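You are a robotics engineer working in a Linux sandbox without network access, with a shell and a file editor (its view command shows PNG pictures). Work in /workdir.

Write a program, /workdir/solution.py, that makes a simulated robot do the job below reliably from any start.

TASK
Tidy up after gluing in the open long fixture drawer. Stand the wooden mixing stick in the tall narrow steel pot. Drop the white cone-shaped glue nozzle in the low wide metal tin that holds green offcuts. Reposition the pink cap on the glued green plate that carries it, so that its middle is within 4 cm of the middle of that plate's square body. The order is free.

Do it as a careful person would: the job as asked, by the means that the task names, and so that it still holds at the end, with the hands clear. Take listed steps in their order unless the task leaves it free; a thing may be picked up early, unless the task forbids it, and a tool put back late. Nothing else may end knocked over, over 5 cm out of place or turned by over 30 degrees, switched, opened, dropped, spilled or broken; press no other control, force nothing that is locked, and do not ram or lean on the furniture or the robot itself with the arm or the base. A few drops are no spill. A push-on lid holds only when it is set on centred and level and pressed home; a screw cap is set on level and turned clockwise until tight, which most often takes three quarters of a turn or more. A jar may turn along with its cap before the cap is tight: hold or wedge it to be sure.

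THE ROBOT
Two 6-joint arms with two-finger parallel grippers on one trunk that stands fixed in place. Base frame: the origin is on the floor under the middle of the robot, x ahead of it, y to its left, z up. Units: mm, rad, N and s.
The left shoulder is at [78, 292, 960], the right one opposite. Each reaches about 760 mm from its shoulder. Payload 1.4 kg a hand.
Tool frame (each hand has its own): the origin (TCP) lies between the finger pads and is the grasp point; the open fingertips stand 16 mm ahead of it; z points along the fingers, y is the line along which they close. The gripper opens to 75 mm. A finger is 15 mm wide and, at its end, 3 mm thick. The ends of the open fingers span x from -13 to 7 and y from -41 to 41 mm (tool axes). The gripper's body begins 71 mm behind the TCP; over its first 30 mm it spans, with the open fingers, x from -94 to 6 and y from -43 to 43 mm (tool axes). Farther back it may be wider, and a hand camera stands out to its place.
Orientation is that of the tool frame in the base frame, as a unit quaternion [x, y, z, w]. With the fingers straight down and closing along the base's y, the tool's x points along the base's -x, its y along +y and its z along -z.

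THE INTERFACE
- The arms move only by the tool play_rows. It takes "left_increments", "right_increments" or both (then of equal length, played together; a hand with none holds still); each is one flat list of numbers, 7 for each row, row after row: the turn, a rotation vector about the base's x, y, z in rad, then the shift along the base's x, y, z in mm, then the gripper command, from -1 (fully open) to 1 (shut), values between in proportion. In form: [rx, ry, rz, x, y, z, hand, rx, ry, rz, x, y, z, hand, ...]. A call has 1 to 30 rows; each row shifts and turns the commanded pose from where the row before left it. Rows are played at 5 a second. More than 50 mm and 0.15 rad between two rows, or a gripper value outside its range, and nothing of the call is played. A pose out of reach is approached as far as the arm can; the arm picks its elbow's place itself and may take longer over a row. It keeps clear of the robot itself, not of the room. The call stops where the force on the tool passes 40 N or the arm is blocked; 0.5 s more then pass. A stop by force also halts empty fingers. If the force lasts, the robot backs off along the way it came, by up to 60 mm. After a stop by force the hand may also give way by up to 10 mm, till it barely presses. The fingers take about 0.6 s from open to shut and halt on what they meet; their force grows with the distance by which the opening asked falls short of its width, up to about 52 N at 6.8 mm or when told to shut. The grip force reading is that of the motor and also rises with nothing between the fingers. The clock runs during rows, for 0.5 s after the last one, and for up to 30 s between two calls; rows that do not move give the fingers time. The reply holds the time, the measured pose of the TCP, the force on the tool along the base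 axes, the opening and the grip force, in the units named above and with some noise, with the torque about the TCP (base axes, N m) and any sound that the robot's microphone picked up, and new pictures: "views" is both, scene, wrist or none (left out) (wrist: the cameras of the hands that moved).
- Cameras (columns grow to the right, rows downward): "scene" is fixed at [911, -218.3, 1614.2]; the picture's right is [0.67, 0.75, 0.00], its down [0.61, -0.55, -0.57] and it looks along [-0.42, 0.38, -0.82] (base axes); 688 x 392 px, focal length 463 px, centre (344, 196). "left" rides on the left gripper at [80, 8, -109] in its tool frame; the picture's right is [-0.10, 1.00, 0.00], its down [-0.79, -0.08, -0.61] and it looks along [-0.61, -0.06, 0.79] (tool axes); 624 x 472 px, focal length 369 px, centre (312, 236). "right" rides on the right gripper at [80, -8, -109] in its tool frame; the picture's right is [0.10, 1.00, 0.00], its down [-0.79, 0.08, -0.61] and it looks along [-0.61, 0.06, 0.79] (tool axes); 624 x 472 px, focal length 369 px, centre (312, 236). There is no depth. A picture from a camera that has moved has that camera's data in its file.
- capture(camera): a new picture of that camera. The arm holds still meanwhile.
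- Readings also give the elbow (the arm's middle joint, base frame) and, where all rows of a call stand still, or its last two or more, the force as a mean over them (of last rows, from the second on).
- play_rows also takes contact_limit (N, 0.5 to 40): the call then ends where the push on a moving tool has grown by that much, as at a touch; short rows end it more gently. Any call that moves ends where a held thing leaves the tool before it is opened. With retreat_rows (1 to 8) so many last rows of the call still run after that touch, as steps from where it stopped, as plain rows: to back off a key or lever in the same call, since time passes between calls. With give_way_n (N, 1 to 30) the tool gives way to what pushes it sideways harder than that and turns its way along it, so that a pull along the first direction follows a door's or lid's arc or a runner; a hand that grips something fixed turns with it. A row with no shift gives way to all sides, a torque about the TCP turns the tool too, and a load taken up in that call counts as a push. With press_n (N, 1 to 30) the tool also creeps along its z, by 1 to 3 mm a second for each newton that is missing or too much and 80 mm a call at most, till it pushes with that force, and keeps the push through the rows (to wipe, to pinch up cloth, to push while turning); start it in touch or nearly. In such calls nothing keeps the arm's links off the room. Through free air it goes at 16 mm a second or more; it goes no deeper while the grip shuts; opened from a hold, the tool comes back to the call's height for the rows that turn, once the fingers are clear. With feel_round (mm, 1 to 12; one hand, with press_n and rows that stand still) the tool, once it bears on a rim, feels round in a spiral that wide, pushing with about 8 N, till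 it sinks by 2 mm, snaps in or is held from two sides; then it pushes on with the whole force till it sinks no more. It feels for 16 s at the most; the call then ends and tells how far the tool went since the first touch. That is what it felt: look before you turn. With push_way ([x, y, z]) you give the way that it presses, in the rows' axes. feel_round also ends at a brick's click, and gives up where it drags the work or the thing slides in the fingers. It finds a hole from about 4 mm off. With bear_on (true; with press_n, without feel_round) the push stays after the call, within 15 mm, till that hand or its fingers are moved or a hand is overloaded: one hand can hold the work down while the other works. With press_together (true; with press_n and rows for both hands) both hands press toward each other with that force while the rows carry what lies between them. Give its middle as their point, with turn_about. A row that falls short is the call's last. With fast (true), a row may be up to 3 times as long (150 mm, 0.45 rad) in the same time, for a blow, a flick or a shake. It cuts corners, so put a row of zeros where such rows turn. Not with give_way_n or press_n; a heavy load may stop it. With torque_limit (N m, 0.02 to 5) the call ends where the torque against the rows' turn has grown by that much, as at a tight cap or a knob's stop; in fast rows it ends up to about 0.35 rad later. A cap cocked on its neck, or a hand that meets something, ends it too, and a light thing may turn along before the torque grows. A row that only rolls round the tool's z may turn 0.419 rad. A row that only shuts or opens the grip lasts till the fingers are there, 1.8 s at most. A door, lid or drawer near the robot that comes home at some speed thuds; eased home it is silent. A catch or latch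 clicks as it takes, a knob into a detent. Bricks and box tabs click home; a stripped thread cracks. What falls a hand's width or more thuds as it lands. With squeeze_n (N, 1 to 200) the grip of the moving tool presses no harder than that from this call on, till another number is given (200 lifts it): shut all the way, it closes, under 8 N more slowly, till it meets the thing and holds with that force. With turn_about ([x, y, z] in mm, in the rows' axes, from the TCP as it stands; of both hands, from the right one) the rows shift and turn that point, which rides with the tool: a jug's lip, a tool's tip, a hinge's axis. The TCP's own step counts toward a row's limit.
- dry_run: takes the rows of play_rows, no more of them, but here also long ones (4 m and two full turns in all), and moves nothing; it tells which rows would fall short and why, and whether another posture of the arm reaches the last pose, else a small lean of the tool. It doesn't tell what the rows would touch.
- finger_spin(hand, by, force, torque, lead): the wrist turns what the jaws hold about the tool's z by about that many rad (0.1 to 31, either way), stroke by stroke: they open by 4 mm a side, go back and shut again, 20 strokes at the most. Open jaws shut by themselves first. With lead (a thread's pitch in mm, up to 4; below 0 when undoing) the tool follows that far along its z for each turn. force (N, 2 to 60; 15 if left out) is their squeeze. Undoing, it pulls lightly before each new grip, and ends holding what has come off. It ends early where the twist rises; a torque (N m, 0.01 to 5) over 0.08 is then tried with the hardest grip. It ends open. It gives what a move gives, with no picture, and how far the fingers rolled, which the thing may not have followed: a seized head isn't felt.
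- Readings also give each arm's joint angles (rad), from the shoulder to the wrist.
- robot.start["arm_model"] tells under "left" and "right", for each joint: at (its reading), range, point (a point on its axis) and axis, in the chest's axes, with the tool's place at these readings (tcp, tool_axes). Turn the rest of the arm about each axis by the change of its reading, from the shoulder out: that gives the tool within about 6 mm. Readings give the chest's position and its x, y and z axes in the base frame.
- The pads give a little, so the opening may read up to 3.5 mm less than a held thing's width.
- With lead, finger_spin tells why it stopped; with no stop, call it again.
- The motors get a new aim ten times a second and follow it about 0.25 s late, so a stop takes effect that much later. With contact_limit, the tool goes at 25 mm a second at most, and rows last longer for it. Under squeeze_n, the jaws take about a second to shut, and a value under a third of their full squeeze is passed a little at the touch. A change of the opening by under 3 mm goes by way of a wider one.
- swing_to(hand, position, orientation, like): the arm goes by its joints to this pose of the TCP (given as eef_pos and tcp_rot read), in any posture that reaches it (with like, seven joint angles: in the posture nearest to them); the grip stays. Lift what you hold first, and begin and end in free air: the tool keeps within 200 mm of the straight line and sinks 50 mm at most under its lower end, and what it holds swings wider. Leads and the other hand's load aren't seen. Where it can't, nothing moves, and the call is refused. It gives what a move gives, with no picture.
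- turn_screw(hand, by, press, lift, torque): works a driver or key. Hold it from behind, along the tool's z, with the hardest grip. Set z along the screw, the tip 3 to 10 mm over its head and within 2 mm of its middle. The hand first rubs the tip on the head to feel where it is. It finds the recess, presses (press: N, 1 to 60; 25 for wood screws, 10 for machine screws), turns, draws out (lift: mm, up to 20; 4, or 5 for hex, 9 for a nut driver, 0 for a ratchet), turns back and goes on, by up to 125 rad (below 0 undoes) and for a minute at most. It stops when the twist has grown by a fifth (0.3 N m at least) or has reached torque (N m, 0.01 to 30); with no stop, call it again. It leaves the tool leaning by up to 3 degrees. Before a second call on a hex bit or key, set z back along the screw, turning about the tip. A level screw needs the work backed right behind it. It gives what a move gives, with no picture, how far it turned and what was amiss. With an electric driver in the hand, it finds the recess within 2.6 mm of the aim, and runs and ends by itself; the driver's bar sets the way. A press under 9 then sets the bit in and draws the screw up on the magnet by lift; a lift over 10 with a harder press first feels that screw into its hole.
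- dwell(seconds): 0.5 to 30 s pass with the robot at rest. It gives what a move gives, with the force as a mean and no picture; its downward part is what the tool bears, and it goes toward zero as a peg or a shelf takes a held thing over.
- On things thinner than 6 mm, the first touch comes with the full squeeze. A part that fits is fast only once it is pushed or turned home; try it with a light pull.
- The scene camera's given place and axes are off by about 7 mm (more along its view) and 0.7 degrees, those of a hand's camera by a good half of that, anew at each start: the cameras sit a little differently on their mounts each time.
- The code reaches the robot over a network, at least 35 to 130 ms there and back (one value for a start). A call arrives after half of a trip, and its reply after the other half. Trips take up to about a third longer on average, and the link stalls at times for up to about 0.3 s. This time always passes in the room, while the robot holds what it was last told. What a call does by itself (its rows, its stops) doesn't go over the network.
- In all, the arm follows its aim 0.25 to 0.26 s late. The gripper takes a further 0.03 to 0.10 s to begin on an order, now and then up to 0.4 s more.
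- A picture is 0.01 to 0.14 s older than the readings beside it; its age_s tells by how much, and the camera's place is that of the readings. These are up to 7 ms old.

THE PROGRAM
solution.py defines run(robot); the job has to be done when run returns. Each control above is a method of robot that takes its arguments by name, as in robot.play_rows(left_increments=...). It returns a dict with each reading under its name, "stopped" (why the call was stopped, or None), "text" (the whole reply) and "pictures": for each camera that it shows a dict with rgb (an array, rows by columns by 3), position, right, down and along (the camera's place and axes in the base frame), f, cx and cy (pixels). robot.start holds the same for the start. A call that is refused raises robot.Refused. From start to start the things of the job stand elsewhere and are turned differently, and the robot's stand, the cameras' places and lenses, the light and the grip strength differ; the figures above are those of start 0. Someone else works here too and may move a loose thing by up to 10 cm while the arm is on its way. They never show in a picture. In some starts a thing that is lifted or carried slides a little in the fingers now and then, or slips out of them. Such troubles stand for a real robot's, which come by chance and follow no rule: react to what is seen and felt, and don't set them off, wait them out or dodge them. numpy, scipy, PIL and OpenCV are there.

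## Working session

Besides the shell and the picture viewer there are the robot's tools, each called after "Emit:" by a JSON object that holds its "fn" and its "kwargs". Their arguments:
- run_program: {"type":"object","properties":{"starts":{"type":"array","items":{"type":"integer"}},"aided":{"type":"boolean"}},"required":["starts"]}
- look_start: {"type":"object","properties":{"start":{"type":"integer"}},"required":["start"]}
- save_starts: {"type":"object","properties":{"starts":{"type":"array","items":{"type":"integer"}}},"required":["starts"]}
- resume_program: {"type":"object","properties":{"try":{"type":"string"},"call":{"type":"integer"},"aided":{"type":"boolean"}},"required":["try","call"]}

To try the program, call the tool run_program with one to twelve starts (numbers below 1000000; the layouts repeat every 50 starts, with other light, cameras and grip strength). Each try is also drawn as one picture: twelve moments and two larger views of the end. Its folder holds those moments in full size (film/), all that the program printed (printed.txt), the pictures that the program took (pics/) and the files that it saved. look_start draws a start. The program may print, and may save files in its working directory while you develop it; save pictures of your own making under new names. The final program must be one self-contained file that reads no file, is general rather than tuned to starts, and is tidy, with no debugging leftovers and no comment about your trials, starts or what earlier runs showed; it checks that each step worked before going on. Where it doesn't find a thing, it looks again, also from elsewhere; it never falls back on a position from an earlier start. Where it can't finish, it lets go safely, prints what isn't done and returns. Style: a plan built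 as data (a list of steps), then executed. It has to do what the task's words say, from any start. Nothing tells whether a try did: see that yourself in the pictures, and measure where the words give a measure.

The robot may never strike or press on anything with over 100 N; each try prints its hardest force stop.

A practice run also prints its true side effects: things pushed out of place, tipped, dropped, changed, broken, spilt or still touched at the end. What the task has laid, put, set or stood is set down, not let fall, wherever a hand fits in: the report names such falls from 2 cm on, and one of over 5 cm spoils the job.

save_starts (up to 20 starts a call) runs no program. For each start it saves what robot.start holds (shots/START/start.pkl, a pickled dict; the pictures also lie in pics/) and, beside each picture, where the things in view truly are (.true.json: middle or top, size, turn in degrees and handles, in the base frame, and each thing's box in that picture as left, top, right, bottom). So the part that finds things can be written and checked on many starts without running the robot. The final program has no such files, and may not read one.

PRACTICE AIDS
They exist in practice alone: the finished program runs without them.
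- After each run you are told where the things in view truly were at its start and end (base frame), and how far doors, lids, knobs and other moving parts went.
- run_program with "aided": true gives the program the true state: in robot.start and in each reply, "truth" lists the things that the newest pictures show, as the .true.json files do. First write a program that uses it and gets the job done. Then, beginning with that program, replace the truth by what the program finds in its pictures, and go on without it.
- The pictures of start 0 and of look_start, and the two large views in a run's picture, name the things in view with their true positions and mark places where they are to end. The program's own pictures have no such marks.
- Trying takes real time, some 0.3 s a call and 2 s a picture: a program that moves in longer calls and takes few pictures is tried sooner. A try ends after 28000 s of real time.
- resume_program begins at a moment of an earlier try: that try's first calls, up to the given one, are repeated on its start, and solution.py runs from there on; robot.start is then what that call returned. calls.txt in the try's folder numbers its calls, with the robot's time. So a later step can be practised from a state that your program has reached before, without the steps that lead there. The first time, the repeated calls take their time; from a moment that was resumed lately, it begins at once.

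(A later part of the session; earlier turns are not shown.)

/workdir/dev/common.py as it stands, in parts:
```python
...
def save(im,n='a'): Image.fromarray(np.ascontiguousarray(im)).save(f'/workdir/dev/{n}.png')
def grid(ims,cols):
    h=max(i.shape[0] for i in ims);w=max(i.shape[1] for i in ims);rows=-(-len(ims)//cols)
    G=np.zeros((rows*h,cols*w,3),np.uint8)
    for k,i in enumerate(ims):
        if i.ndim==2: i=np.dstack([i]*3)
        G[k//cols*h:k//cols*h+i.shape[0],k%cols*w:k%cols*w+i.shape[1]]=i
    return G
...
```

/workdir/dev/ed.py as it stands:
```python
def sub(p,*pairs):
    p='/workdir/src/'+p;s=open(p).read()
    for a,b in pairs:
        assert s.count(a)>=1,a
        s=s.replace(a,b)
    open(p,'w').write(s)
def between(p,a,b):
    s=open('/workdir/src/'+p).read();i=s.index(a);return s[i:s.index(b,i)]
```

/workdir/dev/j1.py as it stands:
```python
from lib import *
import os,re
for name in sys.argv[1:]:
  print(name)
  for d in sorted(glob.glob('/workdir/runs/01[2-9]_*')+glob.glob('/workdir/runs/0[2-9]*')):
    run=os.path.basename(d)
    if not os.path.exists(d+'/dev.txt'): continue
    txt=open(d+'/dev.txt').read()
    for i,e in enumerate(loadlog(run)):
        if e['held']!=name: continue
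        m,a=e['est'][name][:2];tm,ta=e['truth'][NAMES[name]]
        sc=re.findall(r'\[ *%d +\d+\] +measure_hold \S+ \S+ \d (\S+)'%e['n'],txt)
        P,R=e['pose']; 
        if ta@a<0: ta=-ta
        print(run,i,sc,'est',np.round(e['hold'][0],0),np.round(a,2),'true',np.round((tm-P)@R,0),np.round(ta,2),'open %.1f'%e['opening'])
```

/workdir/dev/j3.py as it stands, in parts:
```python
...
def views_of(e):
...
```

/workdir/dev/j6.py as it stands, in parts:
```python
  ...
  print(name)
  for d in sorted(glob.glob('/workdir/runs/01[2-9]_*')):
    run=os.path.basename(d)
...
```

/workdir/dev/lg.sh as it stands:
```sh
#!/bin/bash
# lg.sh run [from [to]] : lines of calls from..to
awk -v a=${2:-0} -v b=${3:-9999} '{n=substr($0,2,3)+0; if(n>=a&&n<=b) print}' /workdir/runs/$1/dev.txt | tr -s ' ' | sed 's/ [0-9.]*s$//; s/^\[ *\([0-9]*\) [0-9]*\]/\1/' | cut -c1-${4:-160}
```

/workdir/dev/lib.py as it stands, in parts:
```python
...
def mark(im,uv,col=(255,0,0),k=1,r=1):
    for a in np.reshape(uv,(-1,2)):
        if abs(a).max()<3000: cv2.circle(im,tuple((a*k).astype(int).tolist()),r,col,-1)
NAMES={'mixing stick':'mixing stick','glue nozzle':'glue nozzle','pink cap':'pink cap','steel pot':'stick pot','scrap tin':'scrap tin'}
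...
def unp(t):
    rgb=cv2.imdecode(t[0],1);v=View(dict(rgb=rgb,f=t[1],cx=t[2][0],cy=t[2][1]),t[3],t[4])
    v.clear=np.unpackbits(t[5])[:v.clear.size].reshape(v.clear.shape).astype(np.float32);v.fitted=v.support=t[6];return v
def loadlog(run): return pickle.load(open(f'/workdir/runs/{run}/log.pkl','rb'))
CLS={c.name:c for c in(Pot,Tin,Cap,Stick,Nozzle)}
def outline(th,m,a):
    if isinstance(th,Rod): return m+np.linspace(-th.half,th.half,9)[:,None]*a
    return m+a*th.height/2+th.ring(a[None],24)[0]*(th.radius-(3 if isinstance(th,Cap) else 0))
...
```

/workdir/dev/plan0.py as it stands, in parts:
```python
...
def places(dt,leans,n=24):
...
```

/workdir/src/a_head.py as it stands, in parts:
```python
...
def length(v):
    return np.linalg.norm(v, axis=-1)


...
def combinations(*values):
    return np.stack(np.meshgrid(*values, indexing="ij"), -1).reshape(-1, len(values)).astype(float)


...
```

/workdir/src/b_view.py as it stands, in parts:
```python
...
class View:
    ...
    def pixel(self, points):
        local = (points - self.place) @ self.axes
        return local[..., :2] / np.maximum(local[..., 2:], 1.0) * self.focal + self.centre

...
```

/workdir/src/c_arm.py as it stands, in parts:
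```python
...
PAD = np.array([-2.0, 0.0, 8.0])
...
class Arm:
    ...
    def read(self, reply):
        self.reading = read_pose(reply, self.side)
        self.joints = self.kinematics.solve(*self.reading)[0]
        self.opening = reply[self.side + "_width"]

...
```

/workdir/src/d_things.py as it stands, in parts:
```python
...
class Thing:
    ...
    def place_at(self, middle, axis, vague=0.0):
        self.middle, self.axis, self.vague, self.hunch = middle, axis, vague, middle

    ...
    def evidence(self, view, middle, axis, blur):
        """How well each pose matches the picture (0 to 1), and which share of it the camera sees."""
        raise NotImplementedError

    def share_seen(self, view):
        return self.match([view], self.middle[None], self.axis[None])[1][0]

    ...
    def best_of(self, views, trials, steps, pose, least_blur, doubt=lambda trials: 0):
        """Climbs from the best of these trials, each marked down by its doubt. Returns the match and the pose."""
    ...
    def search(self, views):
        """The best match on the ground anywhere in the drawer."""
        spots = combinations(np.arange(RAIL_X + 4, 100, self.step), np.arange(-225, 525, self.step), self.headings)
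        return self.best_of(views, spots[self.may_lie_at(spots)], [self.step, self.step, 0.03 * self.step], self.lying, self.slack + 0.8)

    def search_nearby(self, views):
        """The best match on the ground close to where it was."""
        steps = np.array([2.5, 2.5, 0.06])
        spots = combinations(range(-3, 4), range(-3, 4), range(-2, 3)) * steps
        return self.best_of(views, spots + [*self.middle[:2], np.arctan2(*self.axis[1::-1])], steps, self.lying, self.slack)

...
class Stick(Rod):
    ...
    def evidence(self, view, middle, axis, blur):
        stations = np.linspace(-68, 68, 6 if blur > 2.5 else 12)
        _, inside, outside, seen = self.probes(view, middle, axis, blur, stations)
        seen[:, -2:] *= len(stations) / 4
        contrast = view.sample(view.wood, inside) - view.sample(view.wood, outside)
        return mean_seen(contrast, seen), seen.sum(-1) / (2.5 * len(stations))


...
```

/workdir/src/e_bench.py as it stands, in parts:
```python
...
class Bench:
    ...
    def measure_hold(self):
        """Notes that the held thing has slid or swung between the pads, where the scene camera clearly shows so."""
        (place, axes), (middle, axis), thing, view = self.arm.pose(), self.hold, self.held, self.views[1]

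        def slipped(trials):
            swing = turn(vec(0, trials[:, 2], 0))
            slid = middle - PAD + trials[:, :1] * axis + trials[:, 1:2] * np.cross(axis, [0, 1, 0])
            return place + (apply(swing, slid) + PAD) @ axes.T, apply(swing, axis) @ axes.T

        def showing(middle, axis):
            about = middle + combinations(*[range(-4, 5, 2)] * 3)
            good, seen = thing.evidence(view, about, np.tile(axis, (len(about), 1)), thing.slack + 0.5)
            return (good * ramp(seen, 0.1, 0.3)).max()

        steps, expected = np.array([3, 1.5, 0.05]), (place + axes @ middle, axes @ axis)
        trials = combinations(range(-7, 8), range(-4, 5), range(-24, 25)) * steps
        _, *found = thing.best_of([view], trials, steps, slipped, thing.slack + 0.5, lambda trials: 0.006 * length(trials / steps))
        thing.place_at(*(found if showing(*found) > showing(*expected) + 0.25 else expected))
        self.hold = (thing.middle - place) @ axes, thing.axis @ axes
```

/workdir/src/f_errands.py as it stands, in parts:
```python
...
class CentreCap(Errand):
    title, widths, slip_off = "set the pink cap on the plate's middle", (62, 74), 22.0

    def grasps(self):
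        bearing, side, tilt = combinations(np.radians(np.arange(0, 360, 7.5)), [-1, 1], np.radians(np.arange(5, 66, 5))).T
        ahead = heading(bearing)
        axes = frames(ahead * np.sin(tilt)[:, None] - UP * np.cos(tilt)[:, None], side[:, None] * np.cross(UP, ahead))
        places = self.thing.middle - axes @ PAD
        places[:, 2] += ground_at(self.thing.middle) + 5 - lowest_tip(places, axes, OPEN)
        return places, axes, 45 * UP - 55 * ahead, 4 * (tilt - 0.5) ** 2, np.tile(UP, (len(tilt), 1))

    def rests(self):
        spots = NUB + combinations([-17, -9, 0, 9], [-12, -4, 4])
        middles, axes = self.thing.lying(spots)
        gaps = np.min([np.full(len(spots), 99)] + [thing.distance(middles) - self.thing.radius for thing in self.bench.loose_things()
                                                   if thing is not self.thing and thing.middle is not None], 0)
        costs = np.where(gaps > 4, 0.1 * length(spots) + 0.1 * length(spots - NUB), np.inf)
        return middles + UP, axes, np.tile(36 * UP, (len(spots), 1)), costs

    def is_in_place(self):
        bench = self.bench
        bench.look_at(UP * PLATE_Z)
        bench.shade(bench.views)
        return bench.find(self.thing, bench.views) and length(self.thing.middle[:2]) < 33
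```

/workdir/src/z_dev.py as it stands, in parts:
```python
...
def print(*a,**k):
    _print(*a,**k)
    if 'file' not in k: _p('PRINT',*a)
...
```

```bash
cd /workdir; dev/lg.sh 020_start27 55 152 150
```

```text
55 look 14 sup 106 fits 15 [-100 -22 865]
55 search_nearby steel pot 2 0.02 err [-0.6 6.3 0.5] 0deg
55 search_nearby pink cap 2 0.39 err [-2.1 -2.4 0. ] 0deg
55 search_nearby mixing stick 2 0.45 err [-5.9 1.3 -0.5] 3deg
55 grasp [-55.8 0.2 820.1] z [0.78, 0.45, -0.42] y [-0.5, 0.87, 0.0] hold [1.2 0. 9.5] gap 12 room 73
62 miss [ 0. 0.3 -0.9 -0.2 0.1 -0.2] [3.9 1. 3.7]
64 grip 0 -> 71.4
66 TRUE moved mixing stick [ -77.8 -105.1 808. ] -> [ -73.5 -105.1 808. ] [ 0.1 -1. 0. ]
66 REPLY stopped in row 7 (left hand): the held thing left the tool; the commanded pose is now the measured one ['stopped in row 7 (left hand): the he
66 PRINT set the pink cap on the plate's middle: stopped in row 7 (left hand): the held thing left the tool; the commanded pose is now the measured on
70 look 15 sup 90 fits 16 [-66 -13 903]
72 look 16 sup 113 fits 17 [-94 -34 902]
75 look 17 sup 48 fits 18 [-101 -41 897]
75 grasp [-91.7 -13.3 820.1] z [0.78, -0.45, -0.42] y [0.5, 0.87, 0.0] hold [1.2 0. 9.5] gap 12 room 49
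77 look 18 sup 58 fits 5 [-142 12 866]
77 search_nearby pink cap 2 0.21 err [ 3.2 -2.7 -5. ] 8deg
77 grasp [-91.7 -13.3 820.1] z [0.78, -0.45, -0.42] y [0.5, 0.87, 0.0] hold [1.2 0. 9.5] gap 12 room 43
81 TRUE moved pink cap [-84.9 -16.1 820. ] -> [-82. -14.6 820. ] [ 0. -0.1 1. ]
81 miss [ 0.1 0.4 -0.5 0.3 -0.1 -0.2] [ 1.1 -0.9 -1. ]
82 grip 0 -> 73.6
83 REPLY stopped in row 5 (left hand): the held thing left the tool; the commanded pose is now the measured one ['stopped in row 5 (left hand): the he
83 PRINT set the pink cap on the plate's middle: stopped in row 5 (left hand): the held thing left the tool; the commanded pose is now the measured on
88 look 19 sup 72 fits 6 [-61 -27 937]
90 look 20 sup 55 fits 7 [-73 -33 893]
93 look 21 sup 132 fits 8 [-95 6 908]
93 grasp [-78.4 -11.5 820.1] z [0.78, 0.45, -0.42] y [-0.5, 0.87, 0.0] hold [ 1.2 -0. 9.5] gap 12 room 95
95 look 22 sup 112 fits 9 [-125 -36 864]
95 search_nearby steel pot 2 0.00 err [-9.9 -5.8 0.5] 0deg
95 search_nearby pink cap 2 0.30 err [-0.4 -3.3 -5. ] 8deg
95 search_nearby mixing stick 2 0.52 err [-6.9 -8.8 -0.5] 13deg
95 grasp [-78.4 -11.5 820.1] z [0.78, 0.45, -0.42] y [-0.5, 0.87, 0.0] hold [ 1.2 -0. 9.5] gap 12 room 95
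98 TRUE moved pink cap [-72.1 -7.6 820. ] -> [-68.6 -8.3 820. ] [ 0. -0.1 1. ]
102 miss [ 0.1 0. -0.2 -0.2 0.3 -0.1] [1.4 0.6 2.2]
104 grip 0 -> 72.4
106 put [ -7.4 0.8 821.1] z [0.83, 0.36, -0.42] axis [-0.0, 0.0, 1.0] gap 13 room 27
108 measure_hold pink cap 1 0.34 err [-0.4 2.2 4. ] 12deg
108 look 23 sup 65 fits 10 [ -7 -1 857]
108 search_nearby mixing stick 2 0.02 err [ 0.7 2.5 -0.5] 17deg
108 put [ -7.4 0.8 821.1] z [0.83, 0.36, -0.42] axis [0.0, -0.0, 1.0] gap 13 room 26
112 miss [-0.1 0.2 0.2 -0.1 -0.6 0. ] [-0.4 -0.7 -2.8]
118 look 24 sup 59 fits 11 [-34 -24 891]
118 grasp [-97.1 -68.2 819. ] z [0.47, -0.23, -0.85] y [0.87, 0.24, 0.42] hold [-39.4 -0. 27.9] gap 6 room 29
120 look 25 sup 66 fits 12 [-114 -62 883]
120 search_nearby steel pot 2 0.32 err [-0.3 0.5 0.5] 0deg
120 search_nearby mixing stick 2 0.61 err [ 0.1 -10.3 -0.5] 2deg
120 grasp [ -76.2 -152.2 818.6] z [0.42, -0.16, -0.89] y [0.91, 0.04, 0.42] hold [40.2 -0. 5.4] gap 6 room 24
123 look 26 sup 44 fits 13 [ -91 -147 884]
123 grasp [ -76.6 -142.5 818.6] z [0.42, -0.16, -0.89] y [0.91, 0.03, 0.42] hold [40.2 -0. 5.4] gap 6 room 22
130 miss [0.1 0.4 0. 0.3 0.4 0.1] [-2.5 -0.3 -4.9]
133 TRUE moved mixing stick [ -72.8 -103. 808. ] -> [ -71.4 -103. 812. ] [ 0. -1. -0.2]
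133 grip 0 -> 7.0
134 miss [-0. -0.5 -0.6 -0.2 -0.3 -0.1] [ 4.5 -0.4 8.6]
135 put [-176. -168.5 880.1] z [0.6, 0.8, 0.02] axis [-0.11, -0.11, -0.99] gap 21 room 29
139 measure_hold mixing stick 1 0.53 err [1. 2.9 1.1] 2deg
139 look 27 sup 0 fits 13 [-166 -158 973]
139 put [-173.6 -167.9 871.7] z [0.6, 0.8, 0.03] axis [-0.22, -0.22, -0.95] gap 13 room 23
145 miss [ 0.2 0. -0. 0.3 0. -0. ] [ 0. -1.6 -0.9]
150 look 28 sup 59 fits 14 [-209 -206 949]
150 is_in_vessel mixing stick 2 0.75 err [0.4 1.2 0.7] 1deg
152 look 29 sup 110 fits 15 [-215 12 922]
152 PRINT all done
```

```bash
cd /workdir/dev; export OMP_NUM_THREADS=1 OPENBLAS_NUM_THREADS=1; cat > j8.py <<'E'
from j3 import *
ims=[]
for arg in sys.argv[1:]:
    run,i=arg.split(':');i=int(i);L=loadlog(run);e=L[i];name=e['held'];th=CLS[name]();V=views_of(e)
    m,a=e['est'][name][:2];tm,ta=e['truth'][NAMES[name]]
    v=V[1];z=4;im=cv2.resize(v.rgb,None,fx=z,fy=z,interpolation=cv2.INTER_CUBIC);im[cv2.resize(v.clear,None,fx=z,fy=z)<.5]//=2
    mark(im,v.pixel(outline(th,tm,ta)),(0,255,0),z,2);mark(im,v.pixel(outline(th,m,a)),(255,0,0),z,2)
    u=(v.pixel(tm)*z).astype(int).clip(200,np.array(im.shape[1::-1])-200);ims.append(im[u[1]-200:u[1]+200,u[0]-200:u[0]+200])
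    ims.append(cv2.resize(V[0].rgb,(400,400)))
    print([np.round(th.evidence(v,mm[None],aa[None],2),2).ravel() for mm,aa in((tm,ta),(m,a))])
save(grid(ims[::2]+ims[1::2],len(ims)//2))
E
python j8.py 020_start20:13 020_start23:11 020_start26:10
```

```text
[array([0.49, 0.13], dtype=float32), array([0.41, 0.55], dtype=float32)]
[array([0.64, 0.55], dtype=float32), array([0.85, 0.58], dtype=float32)]
[array([0.76, 0.4 ], dtype=float32), array([0.71, 0.44], dtype=float32)]
```

View /workdir/dev/a.png

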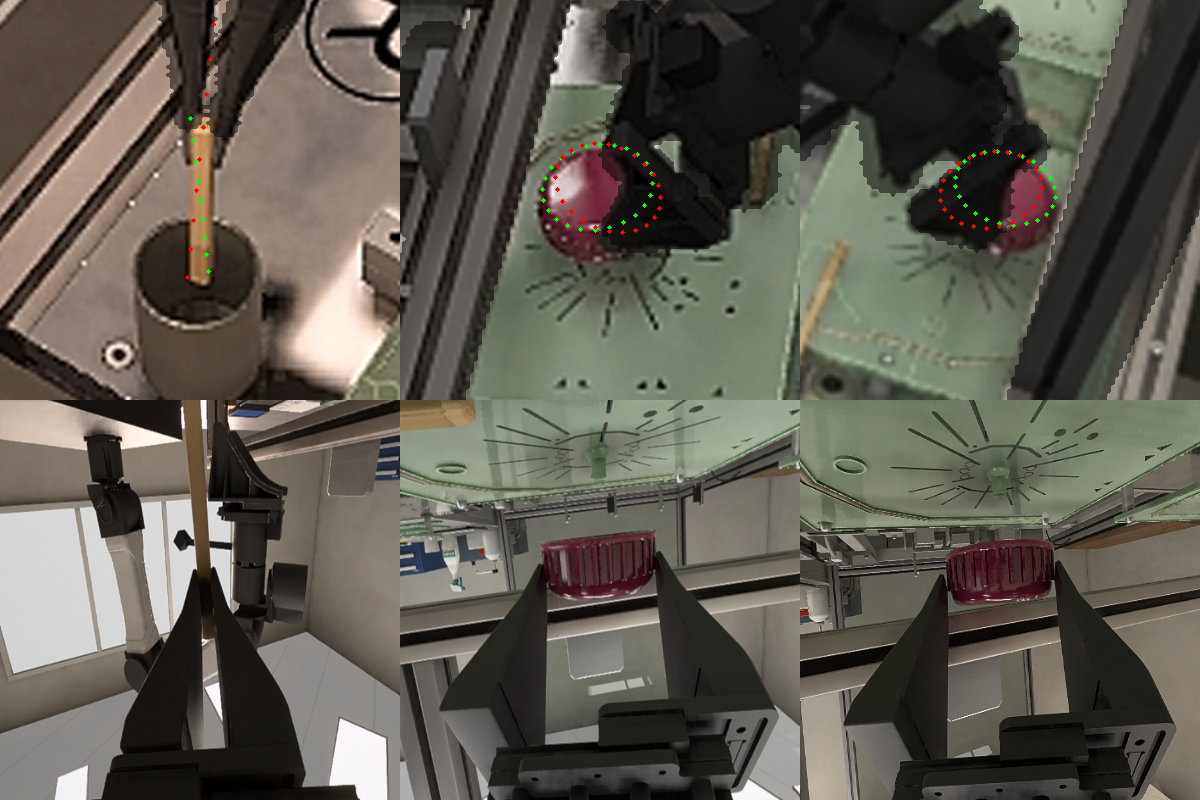

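```bash
cd /workdir/dev; export OMP_NUM_THREADS=1 OPENBLAS_NUM_THREADS=1; python - <<'E'
from ed import *
old=between('e_bench.py',"        def showing(middle, axis):","        self.hold = (thing.middle - place)")
sub('e_bench.py',(old,'''        def showing(middle, axis):
            about = middle + combinations(*[range(-4, 5, 2)] * 3)
            return thing.evidence(view, about, np.tile(axis, (len(about), 1)), thing.slack + 0.5)[0].max()

        thing.place_at(place + axes @ middle, axes @ axis)
        expected = showing(thing.middle, thing.axis)
        if expected < 0.35 and thing.share_seen(view) > 0.4:
            steps = np.array([3, 1.5, 0.05])
            trials = combinations(range(-5, 6), range(-3, 4), range(-24, 25)) * steps
            match, *found = thing.best_of([view], trials, steps, slipped, thing.slack + 0.5, lambda trials: 0.006 * length(trials / steps))
            if match > thing.faint and showing(*found) > expected + 0.3:
                thing.place_at(*found)
'''),("        self.hold = (thing.middle - place) @ axes, thing.axis @ axes","                self.hold = (thing.middle - place) @ axes, thing.axis @ axes"))
sub('f_errands.py',("        places = self.thing.middle - axes @ PAD\n        places[:, 2] += ground_at","        places = self.thing.middle - axes @ (PAD * [1, 1, 0])\n        places[:, 2] += ground_at"),("(62, 74), 22.0","(62, 74), 30.0"))
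E
sed -i "s|runs/01\[2-9\]_\*'))|runs/01[2-9]_*')+glob.glob('/workdir/runs/020*'))|" j6.py; python j6.py
cd ..; for r in 020_start22 012_start5 020_start20 020_start16; do grep -B7 -A1 "TRUE moved mixing" runs/$r/dev.txt | grep -v "steel pot\|scrap tin" | tr -s ' ' | cut -c1-150; echo; done; cat dev/mock.py
```

```text
mixing stick
12 2   0  1  1  1  1 | 12 21  0  6  7  7 69 | 12 3   0  4  5 69 69 | 12 5   0 23 23 69 15 | 12 6   0 23 23 69 69 | 12 8   0  7 23 69  8 | 13 11  0  6  6 10 10 | 13 14  0  5  5  5  5 | 13 18  0 10 23 10 69 | 13 5   0 23 23 69 17 | 13 9   0  3  3  3  3 | 15 1   0 23 23 69 24 | 15 10  0  4  4  4  4 | 15 12  0  1  1  1  1 | 15 13  0 23 23 69 69 | 15 24  0  3  4  4  4 | 15 4   0 23 23 69 69 | 15 7   0  1  1  1 69 | 20 16  0  4  3  3  3 | 20 17 15 15 15 15 15 | 20 19  0  4  4  4 69 | 20 20  0 23 23 69 69 | 20 22  0 23 23 69 69 | 20 23  0 23 23  8 69 | 20 25  0 12 23 69 69 | 20 26  0 23 23 18 69 | 20 27 11 13 10 15 10 | 20 28  0  8  8  8  8 | 
pink cap
12 2   0 | 12 21  0 | 12 3   0 | 12 5   0 | 12 6   0 | 12 8   0 | 13 11  0 | 13 14  0 | 13 18  0 | 13 5   0 | 13 9   0 | 15 1   0 | 15 10  0 | 15 12  0 | 15 13  0 | 15 24  0 | 15 4   0 | 15 7   0 | 20 16  0 | 20 17  0 | 20 19  0 | 20 20  0 | 20 22  0 | 20 23 10 | 20 25  0 | 20 26  0 | 20 27  0 | 20 28  0 | 
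glue nozzle
12 2   0 | 12 21  0 | 12 3   0 | 12 5   0 | 12 6   0 | 12 8   0 | 13 11  0 | 13 14  0 | 13 18  0 | 13 5   0 | 13 9   0 | 15 1   0 | 15 10  0 | 15 12  0 | 15 13  0 | 15 24  0 | 15 4   0 | 15 7   0 | 20 16  0 | 20 17  0 | 20 19  0 | 20 20  0 | 20 22 22 | 20 23  0 | 20 25  0 | 20 26  0 | 20 27  0 | 20 28  0 | 
[ 44 162] put [ -7.3 3. 823.6] z [0.76, 0.11, -0.64] axis [-0.0, 0.0, 1.0] gap 16 room 61 0.0s
[ 48 169] miss [ 0. -0. 0.5 -0.7 -0.2 -0. ] [ 0.1 -1.1 -1.5]
[ 55 182] look 11 sup 61 fits 12 [-33 -30 894]
[ 55 182] grasp [ -72.5 -150.9 818.9] z [0.17, 0.18, -0.97] y [0.98, 0.02, 0.17] hold [38.8 0. 18.5] gap 8 room 64 0.2s
[ 57 186] look 12 sup 50 fits 13 [ -76 -157 885]
[ 57 186] grasp [ -78.6 -145.4 818.9] z [0.17, 0.18, -0.97] y [0.98, 0.01, 0.17] hold [38.8 -0. 18.5] gap 8 room 60 0.1s
[ 62 198] miss [-0.1 0.1 0.5 -1.3 -0.1 0.1] [ 1.7 0.3 -2.9]
[ 65 202] TRUE moved mixing stick [ -77.5 -104.9 808. ] -> [ -86. -104.9 810. ] [ 0. -1. -0.]
[ 65 202] grip 0 -> 7.2

[115 226] grasp [ -79.5 -147.1 819.1] z [0.25, 0.17, -0.95] y [0.97, 0.0, 0.26] hold [38.7 -0. 19. ] gap 7 room 35 0.1s
[116 228] miss [-0.1 -0.5 -2.1 1.5 -0.1 -0.3] [ 4. 1.2 14.5]
[118 235] miss [-0.1 0.1 -2.6 1.8 0.1 -0.2] [ 5.2 1.9 11.2]
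[119 236] miss [ 0. -0.4 -0.9 0. -0.3 0.1] [ 5.4 -0.8 8.4]
[120 237] miss [ 0.1 -0.4 -0.6 -0.5 -0.1 -0.3] [ 5.8 -0.5 7.4]
[121 238] miss [ 0.1 -0.3 -0.5 -0.1 0.2 0.1] [3.4 0. 6.1]
[123 240] miss [-0.1 0.7 -0.9 -0. -0.3 -0.1] [ 2.7 0.4 -2.2]
[124 243] TRUE moved mixing stick [ -77.3 -105.6 808. ] -> [ -86.5 -103.5 810. ] [ 0. -1. -0.]
[124 243] grip 0 -> 6.7

[ 56 160] miss [-0. 0.1 0. -0.2 -0.1 -0. ] [ 0. 0.2 -1.2]
[ 62 173] look 11 sup 42 fits 12 [-11 -56 882]
[ 62 173] grasp [ -80.4 -147.5 819.1] z [0.25, 0.18, -0.95] y [0.97, 0.01, 0.26] hold [38.7 -0. 19. ] gap 7 room 25 0.3s
[ 64 178] look 12 sup 51 fits 13 [ -87 -154 885]
[ 64 178] grasp [ -79.8 -151.6 819.1] z [0.25, 0.17, -0.95] y [0.97, 0.0, 0.26] hold [38.7 0. 19. ] gap 7 room 25 0.1s
[ 70 190] miss [-0. 0.6 -0.2 -0.4 0. 0.2] [ 0.9 0.4 -4.3]
[ 73 195] TRUE moved mixing stick [ -76.6 -104.4 808. ] -> [ -71.6 -105.1 810. ] [-0. -1. 0.]
[ 73 195] grip 0 -> 7.2

[ 51 170] miss [-0. 0. 0.1 -0. -0.3 -0.1] [-0.4 -0.9 -1.2]
[ 57 181] look 11 sup 60 fits 12 [-36 -30 896]
[ 57 181] grasp [ -79.4 -148. 819.1] z [0.25, 0.18, -0.95] y [0.97, 0.02, 0.26] hold [38.7 -0. 19. ] gap 7 room 38 0.2s
[ 59 186] look 12 sup 48 fits 13 [ -87 -154 882]
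[ 59 186] search_nearby pink cap 2 0.40 err [-0.5 -0.6 0. ] 0deg 0.1s
[ 59 186] grasp [ -80.1 -146.4 819.1] z [0.26, 0.17, -0.95] y [0.97, -0.01, 0.26] hold [38.7 -0. 19. ] gap 7 room 41 0.1s
[ 64 196] miss [-0.1 0.4 0. -0.4 -0.1 -0.2] [ 0.5 0.9 -3.2]
[ 67 201] TRUE moved mixing stick [ -77.3 -105.1 808. ] -> [ -73.8 -104.4 809. ] [-0. -1. -0.]
[ 67 201] grip 0 -> 7.1

from lib import *
import time
class Mock:
    def __init__(s,st):
        s.start=start(st);s.r=dict(s.start);s.rows=0
    def play_rows(s,left_increments=None,right_increments=None,**k):
        for side,inc in(('left',left_increments),('right',right_increments)):
            if inc is None: continue
            p,R=read_pose(s.r,side);rows=np.reshape(inc,(-1,7));assert len(rows)<=30
            for row in rows:
                assert length(row[:3])<.15 and length(row[3:6])<50,row
                R=turn(row[:3])@R;p=p+row[3:6];s.rows+=1
            s.r[side+'_eef_pos']=p;s.r['text']='';s.r['stopped']=None;s.r[side+'_tcp_rot']=Rotation.from_matrix(R).as_quat();s.r[side+'_width']=(1-row[6])/2*75 if row[6]<1 else s.w
        return dict(s.r)
    def capture(s,camera): return dict(s.r)
def bench_for(st):
    b=Bench(Mock(st));b.make_room();b.arm=Arm(b.robot,'left',origin(st),RW,b.robot.start);b.arm.fits=3
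    for th in b.things:
        th.middle=trueW(st,th.name);th.axis=UP
    b.stick.axis=np.array([0,1.,0]);b.nozzle.axis=np.array([0,-.993,-.12])
    b.views=[viewW(b.robot.start['pictures']['scene'],origin(st))]
    b.tin.views=b.views;b.look=lambda:None;b.missing=lambda:[]
    return b
if __name__=='__main__':
  for st in map(int,sys.argv[1:]):
    b=bench_for(st);b.arm.settle=lambda *a,**k:0;b.look_at(SURVEY[0]);out=[]
    for e,w in [(DropNozzle(b,b.nozzle,b.tin),20),(CentreCap(b,b.cap),71),(StandStick(b,b.stick,b.pot),8)]:
        b.robot.w=w
        try:
            p,R,way,hold=e.best_grasp(1);q,room=b.arm.solve(p,R);gap=b.gaps(q,e.opening,without=[e.thing])
            e.pick_up();P,Q,way=e.choose_put(False);q2,room2=b.arm.solve(P,Q)
            out.append('%s %.0f/%.0f %.0f/%.0f'%(e.thing.name[-3:],gap,room,b.gaps(q2,e.release,without=[e.thing]),room2));e.carry_out()
        except Trouble as x: out.append(str(x));b.held=None
    print(st,*out,sep=' | ',flush=True)
```

```bash
cd /workdir/dev; export OMP_NUM_THREADS=1 OPENBLAS_NUM_THREADS=1; grep -H "measure_hold" ../runs/020_*/dev.txt | tr -s ' ' | sed 's|../runs/020_start||; s|/dev.txt:\[.*\] measure_hold||; s/ [0-9.]*s$//' | grep -v cap | paste - - ; python j1.py "mixing stick" "glue nozzle" | grep -E "020_start(17|22|27)" | tr -s ' '; python j8.py 020_start22:5 020_start23:11 >/dev/null; grep -n "look" ../runs/020_start22/dev.txt | head -8
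```

```text
16 glue nozzle 1 0.02 err [-0.2 -4.3 -4.4] 9deg	16 mixing stick 1 0.59 err [-0.8 0.1 -2.8] 4deg
17 glue nozzle 1 0.13 err [ 1.8 -3.5 -6.7] 9deg	17 mixing stick 1 0.60 err [ 1.7 0.9 -2.3] 5deg
19 glue nozzle 1 0.00 err [-1.3 0.5 -0.8] 4deg	19 mixing stick 1 0.60 err [-0.8 0.4 3.8] 1deg
20 glue nozzle 1 0.09 err [ 0.9 -1. -6.4] 9deg	20 mixing stick 1 0.17 err [-0.6 1.5 27.3] 17deg
20 mixing stick 1 0.09 err [-4.3 4.6 35.1] 18deg	22 glue nozzle 1 0.21 err [-0.8 -1.7 -2. ] 9deg
22 mixing stick 1 0.49 err [-0.3 1.2 0.4] 2deg	23 glue nozzle 1 0.00 err [ 1.4 2.2 -4.8] 14deg
23 mixing stick 1 0.61 err [1.4 6.8 8.2] 0deg	25 glue nozzle 1 0.00 err [ 1.3 1. -4.9] 6deg
25 mixing stick 1 0.29 err [ 2.6 -6.6 -9.8] 5deg	26 glue nozzle 1 0.14 err [-0.1 1.5 -4.6] 6deg
26 mixing stick 1 0.40 err [-0.3 3.3 14.9] 12deg	27 glue nozzle 1 0.00 err [ 0.4 2.8 -1.4] 23deg
27 mixing stick 1 0.53 err [1. 2.9 1.1] 2deg	28 glue nozzle 1 0.02 err [-1.8 4.7 4.2] 9deg
28 mixing stick 1 0.58 err [-0.2 1.9 -3.5] 3deg	
020_start17 18 ['0.60'] est [-41. -0. 35.] [ 0.04 0.08 -1. ] true [-39. 2. 34.] [-0.04 0.1 -0.99] open 7.1
020_start22 13 ['0.49'] est [39. -0. 19.] [-0.11 0.11 -0.99] true [36. -0. 17.] [-0.1 0.12 -0.99] open 7.1
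020_start27 27 ['0.53'] est [35. 0. 9.] [-0.2 -0.23 -0.95] true [36. -1. 6.] [-0.16 -0.24 -0.96] open 7.0
020_start17 12 ['0.13'] est [35. -0. 7.] [ 0.19 -0.74 -0.64] true [35. 1. 6.] [ 0.03 -0.72 -0.69] open 19.7
020_start22 7 ['0.21'] est [39. 0. 19.] [-0.42 -0.42 -0.81] true [36. 1. 19.] [-0.5 -0.29 -0.82] open 19.7
020_start27 12 ['0.00'] est [35. -0. 11.] [ 0.32 -0.57 -0.76] true [35. -0. 8.] [-0.07 -0.65 -0.75] open 20.2
2:[  3   11] look 0 sup 101 fits 1 [-106 -139  959]
3:[  5   17] look 1 sup 221 fits 2 [-208   45  980]
4:[  7   23] look 2 sup 65 fits 3 [-39  20 893]
7:[  9   50] look 3 sup 69 fits 4 [-137   38  850]
9:[ 11   72] look 4 sup 46 fits 5 [-201 -157  924]
11:[ 13   91] look 5 sup 101 fits 6 [-194 -189  908]
13:[ 15   98] look 6 sup 19 fits 7 [-203  -16  843]
21:[ 24  118] look 7 sup 148 fits 8 [-180  168  885]Traceback (most recent call last):
  File "/workdir/dev/j8.py", line 4, in <module>
    run,i=arg.split(':');i=int(i);L=loadlog(run);e=L[i];name=e['held'];th=CLS[name]();V=views_of(e)
                                                                          ~~~^^^^^^
KeyError: None
```

```bash
cd /workdir; python - <<'E'
import glob,re,numpy as np
for f in sorted(glob.glob('runs/0[12]*/dev.txt')):
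    L=open(f).read().split('\n');grips=[int(l[1:4]) for l in L if 'grip 0' in l]
    for i,l in enumerate(L):
        m=re.search(r'TRUE moved (.*?) \[(.*?)\] -> \[(.*?)\]',l)
        if m:
            a,b=[np.array(x.split(),float) for x in m.groups()[1:]]
            if np.linalg.norm(a-b)>12: print(f[5:-8],l[:10],m[1],a.round(),b.round(),'grips',grips)
E
```

```text
011_start0 [100  212] mixing stick [-174. -146.  839.] [-161. -139.  831.] grips [19, 50, 80]
011_start0 [102  216] mixing stick [-161. -139.  831.] [-160. -155.  831.] grips [19, 50, 80]
011_start3 [ 18   60] pink cap [-60.  70. 815.] [-48.  76. 815.] grips [25]
012_start3 [ 38  107] pink cap [-60.  70. 815.] [-47.   9. 815.] grips [20, 60, 86, 126]
013_start14 [ 11   52] pink cap [-60.  70. 815.] [  7.  52. 815.] grips [30, 54, 83]
013_start24 [ 96  264] pink cap [ -7.   6. 816.] [ -6.   7. 847.] grips [36, 82, 112]
013_start24 [ 98  270] pink cap [ -4.   7. 847.] [ -7.   8. 815.] grips [36, 82, 112]
020_start20 [ 82  216] stick pot [-188. -191.  797.] [-198. -166.  797.] grips [24, 46, 73]
020_start27 [  7   22] pink cap [-60.  70. 815.] [-47.   7. 815.] grips [39, 64, 82, 104, 133]
020_start28 [ 12   83] stick pot [-175. -164.  797.] [-212. -111.  797.] grips [28, 48, 71]
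```

```bash
cd /workdir/dev; export OMP_NUM_THREADS=1 OPENBLAS_NUM_THREADS=1; cat > j9.py <<'E'
from lib import *
import os
for held,ves in(('mixing stick',Pot),('glue nozzle',Tin)):
  print(ves.name)
  for d in sorted(glob.glob('/workdir/runs/01[2-9]_*')+glob.glob('/workdir/runs/02*')):
    run=os.path.basename(d)
    if not os.path.exists(d+'/dev.txt'): continue
    L=[e for e in loadlog(run) if e['held']==held]
    if not L: continue
    e=L[-1];V=[unp(t) for t in e['views']];th=ves();th.middle,th.axis=e['est'][th.name][:2]
    m,mid,_=th.search_nearby(V);tm=e['truth'][NAMES[th.name]][0]
    print(run[1:3],run[9:],'%.1f/%.1f m%.2f e%.0f'%(*[th.share_seen(v) for v in V],m,length(th.middle-tm)),end=' | ')
  print()
E
python j9.py
```

```text
steel pot
12 2 0.1/0.8 m0.47 e3 | 12 21 0.0/0.9 m0.44 e3 | 12 3 0.0/0.4 m0.26 e1 | 12 5 0.0/0.9 m0.56 e1 | 12 6 0.0/0.9 m0.46 e2 | 12 8 0.0/0.8 m0.59 e1 | 13 11 0.0/0.8 m0.60 e1 | 13 14 0.0/0.8 m0.59 e3 | 13 18 0.0/0.8 m0.53 e3 | 13 24 0.0/0.8 m0.31 e48 | 13 5 0.0/0.9 m0.57 e1 | 13 9 0.0/0.8 m0.52 e1 | 15 1 0.0/0.9 m0.62 e3 | 15 10 0.0/0.8 m0.52 e2 | 15 12 0.0/0.9 m0.53 e1 | 15 13 0.0/0.2 m0.09 e3 | 15 24 0.0/0.8 m0.55 e1 | 15 4 0.0/0.8 m0.45 e1 | 15 7 0.0/0.9 m0.52 e1 | 20 16 0.0/0.9 m0.54 e1 | 20 17 0.0/0.8 m0.53 e2 | 20 19 0.0/0.8 m0.56 e2 | 20 20 0.0/0.9 m0.61 e2 | 20 22 0.0/0.6 m0.48 e2 | 20 23 0.0/0.8 m0.44 e2 | 20 25 0.0/0.3 m0.11 e2 | 20 26 0.0/0.8 m0.51 e1 | 20 27 0.0/0.8 m0.46 e4 | 20 28 0.0/0.9 m0.56 e2 | 
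scrap tin
12 2 0.0/0.7 m0.44 e1 | 12 21 0.0/0.7 m0.48 e3 | 12 3 0.0/0.7 m0.41 e1 | 12 5 0.0/0.9 m0.50 e1 | 12 6 0.0/0.8 m0.53 e3 | 12 8 0.0/0.8 m0.53 e1 | 13 11 0.0/0.7 m0.40 e2 | 13 14 0.2/0.8 m0.42 e2 | 13 18 0.0/0.7 m0.49 e2 | 13 24 0.0/0.9 m0.46 e7 | 13 5 0.0/0.9 m0.49 e0 | 13 9 0.0/0.6 m0.31 e7 | 15 1 0.0/0.9 m0.53 e7 | 15 10 0.0/0.6 m0.30 e1 | 15 12 0.0/0.8 m0.48 e4 | 15 13 0.0/0.6 m0.43 e2 | 15 24 0.0/0.7 m0.49 e2 | 15 4 0.0/0.6 m0.39 e2 | 15 7 0.0/0.8 m0.47 e6 | 20 16 0.0/0.7 m0.40 e2 | 20 17 0.0/0.7 m0.38 e1 | 20 19 0.0/0.7 m0.45 e1 | 20 20 0.0/0.9 m0.42 e2 | 20 22 0.0/0.9 m0.52 e1 | 20 23 0.0/0.8 m0.46 e3 | 20 25 0.0/0.7 m0.48 e3 | 20 26 0.0/0.7 m0.40 e3 | 20 27 0.0/0.8 m0.42 e2 | 20 28 0.1/0.8 m0.57 e2 | 
```

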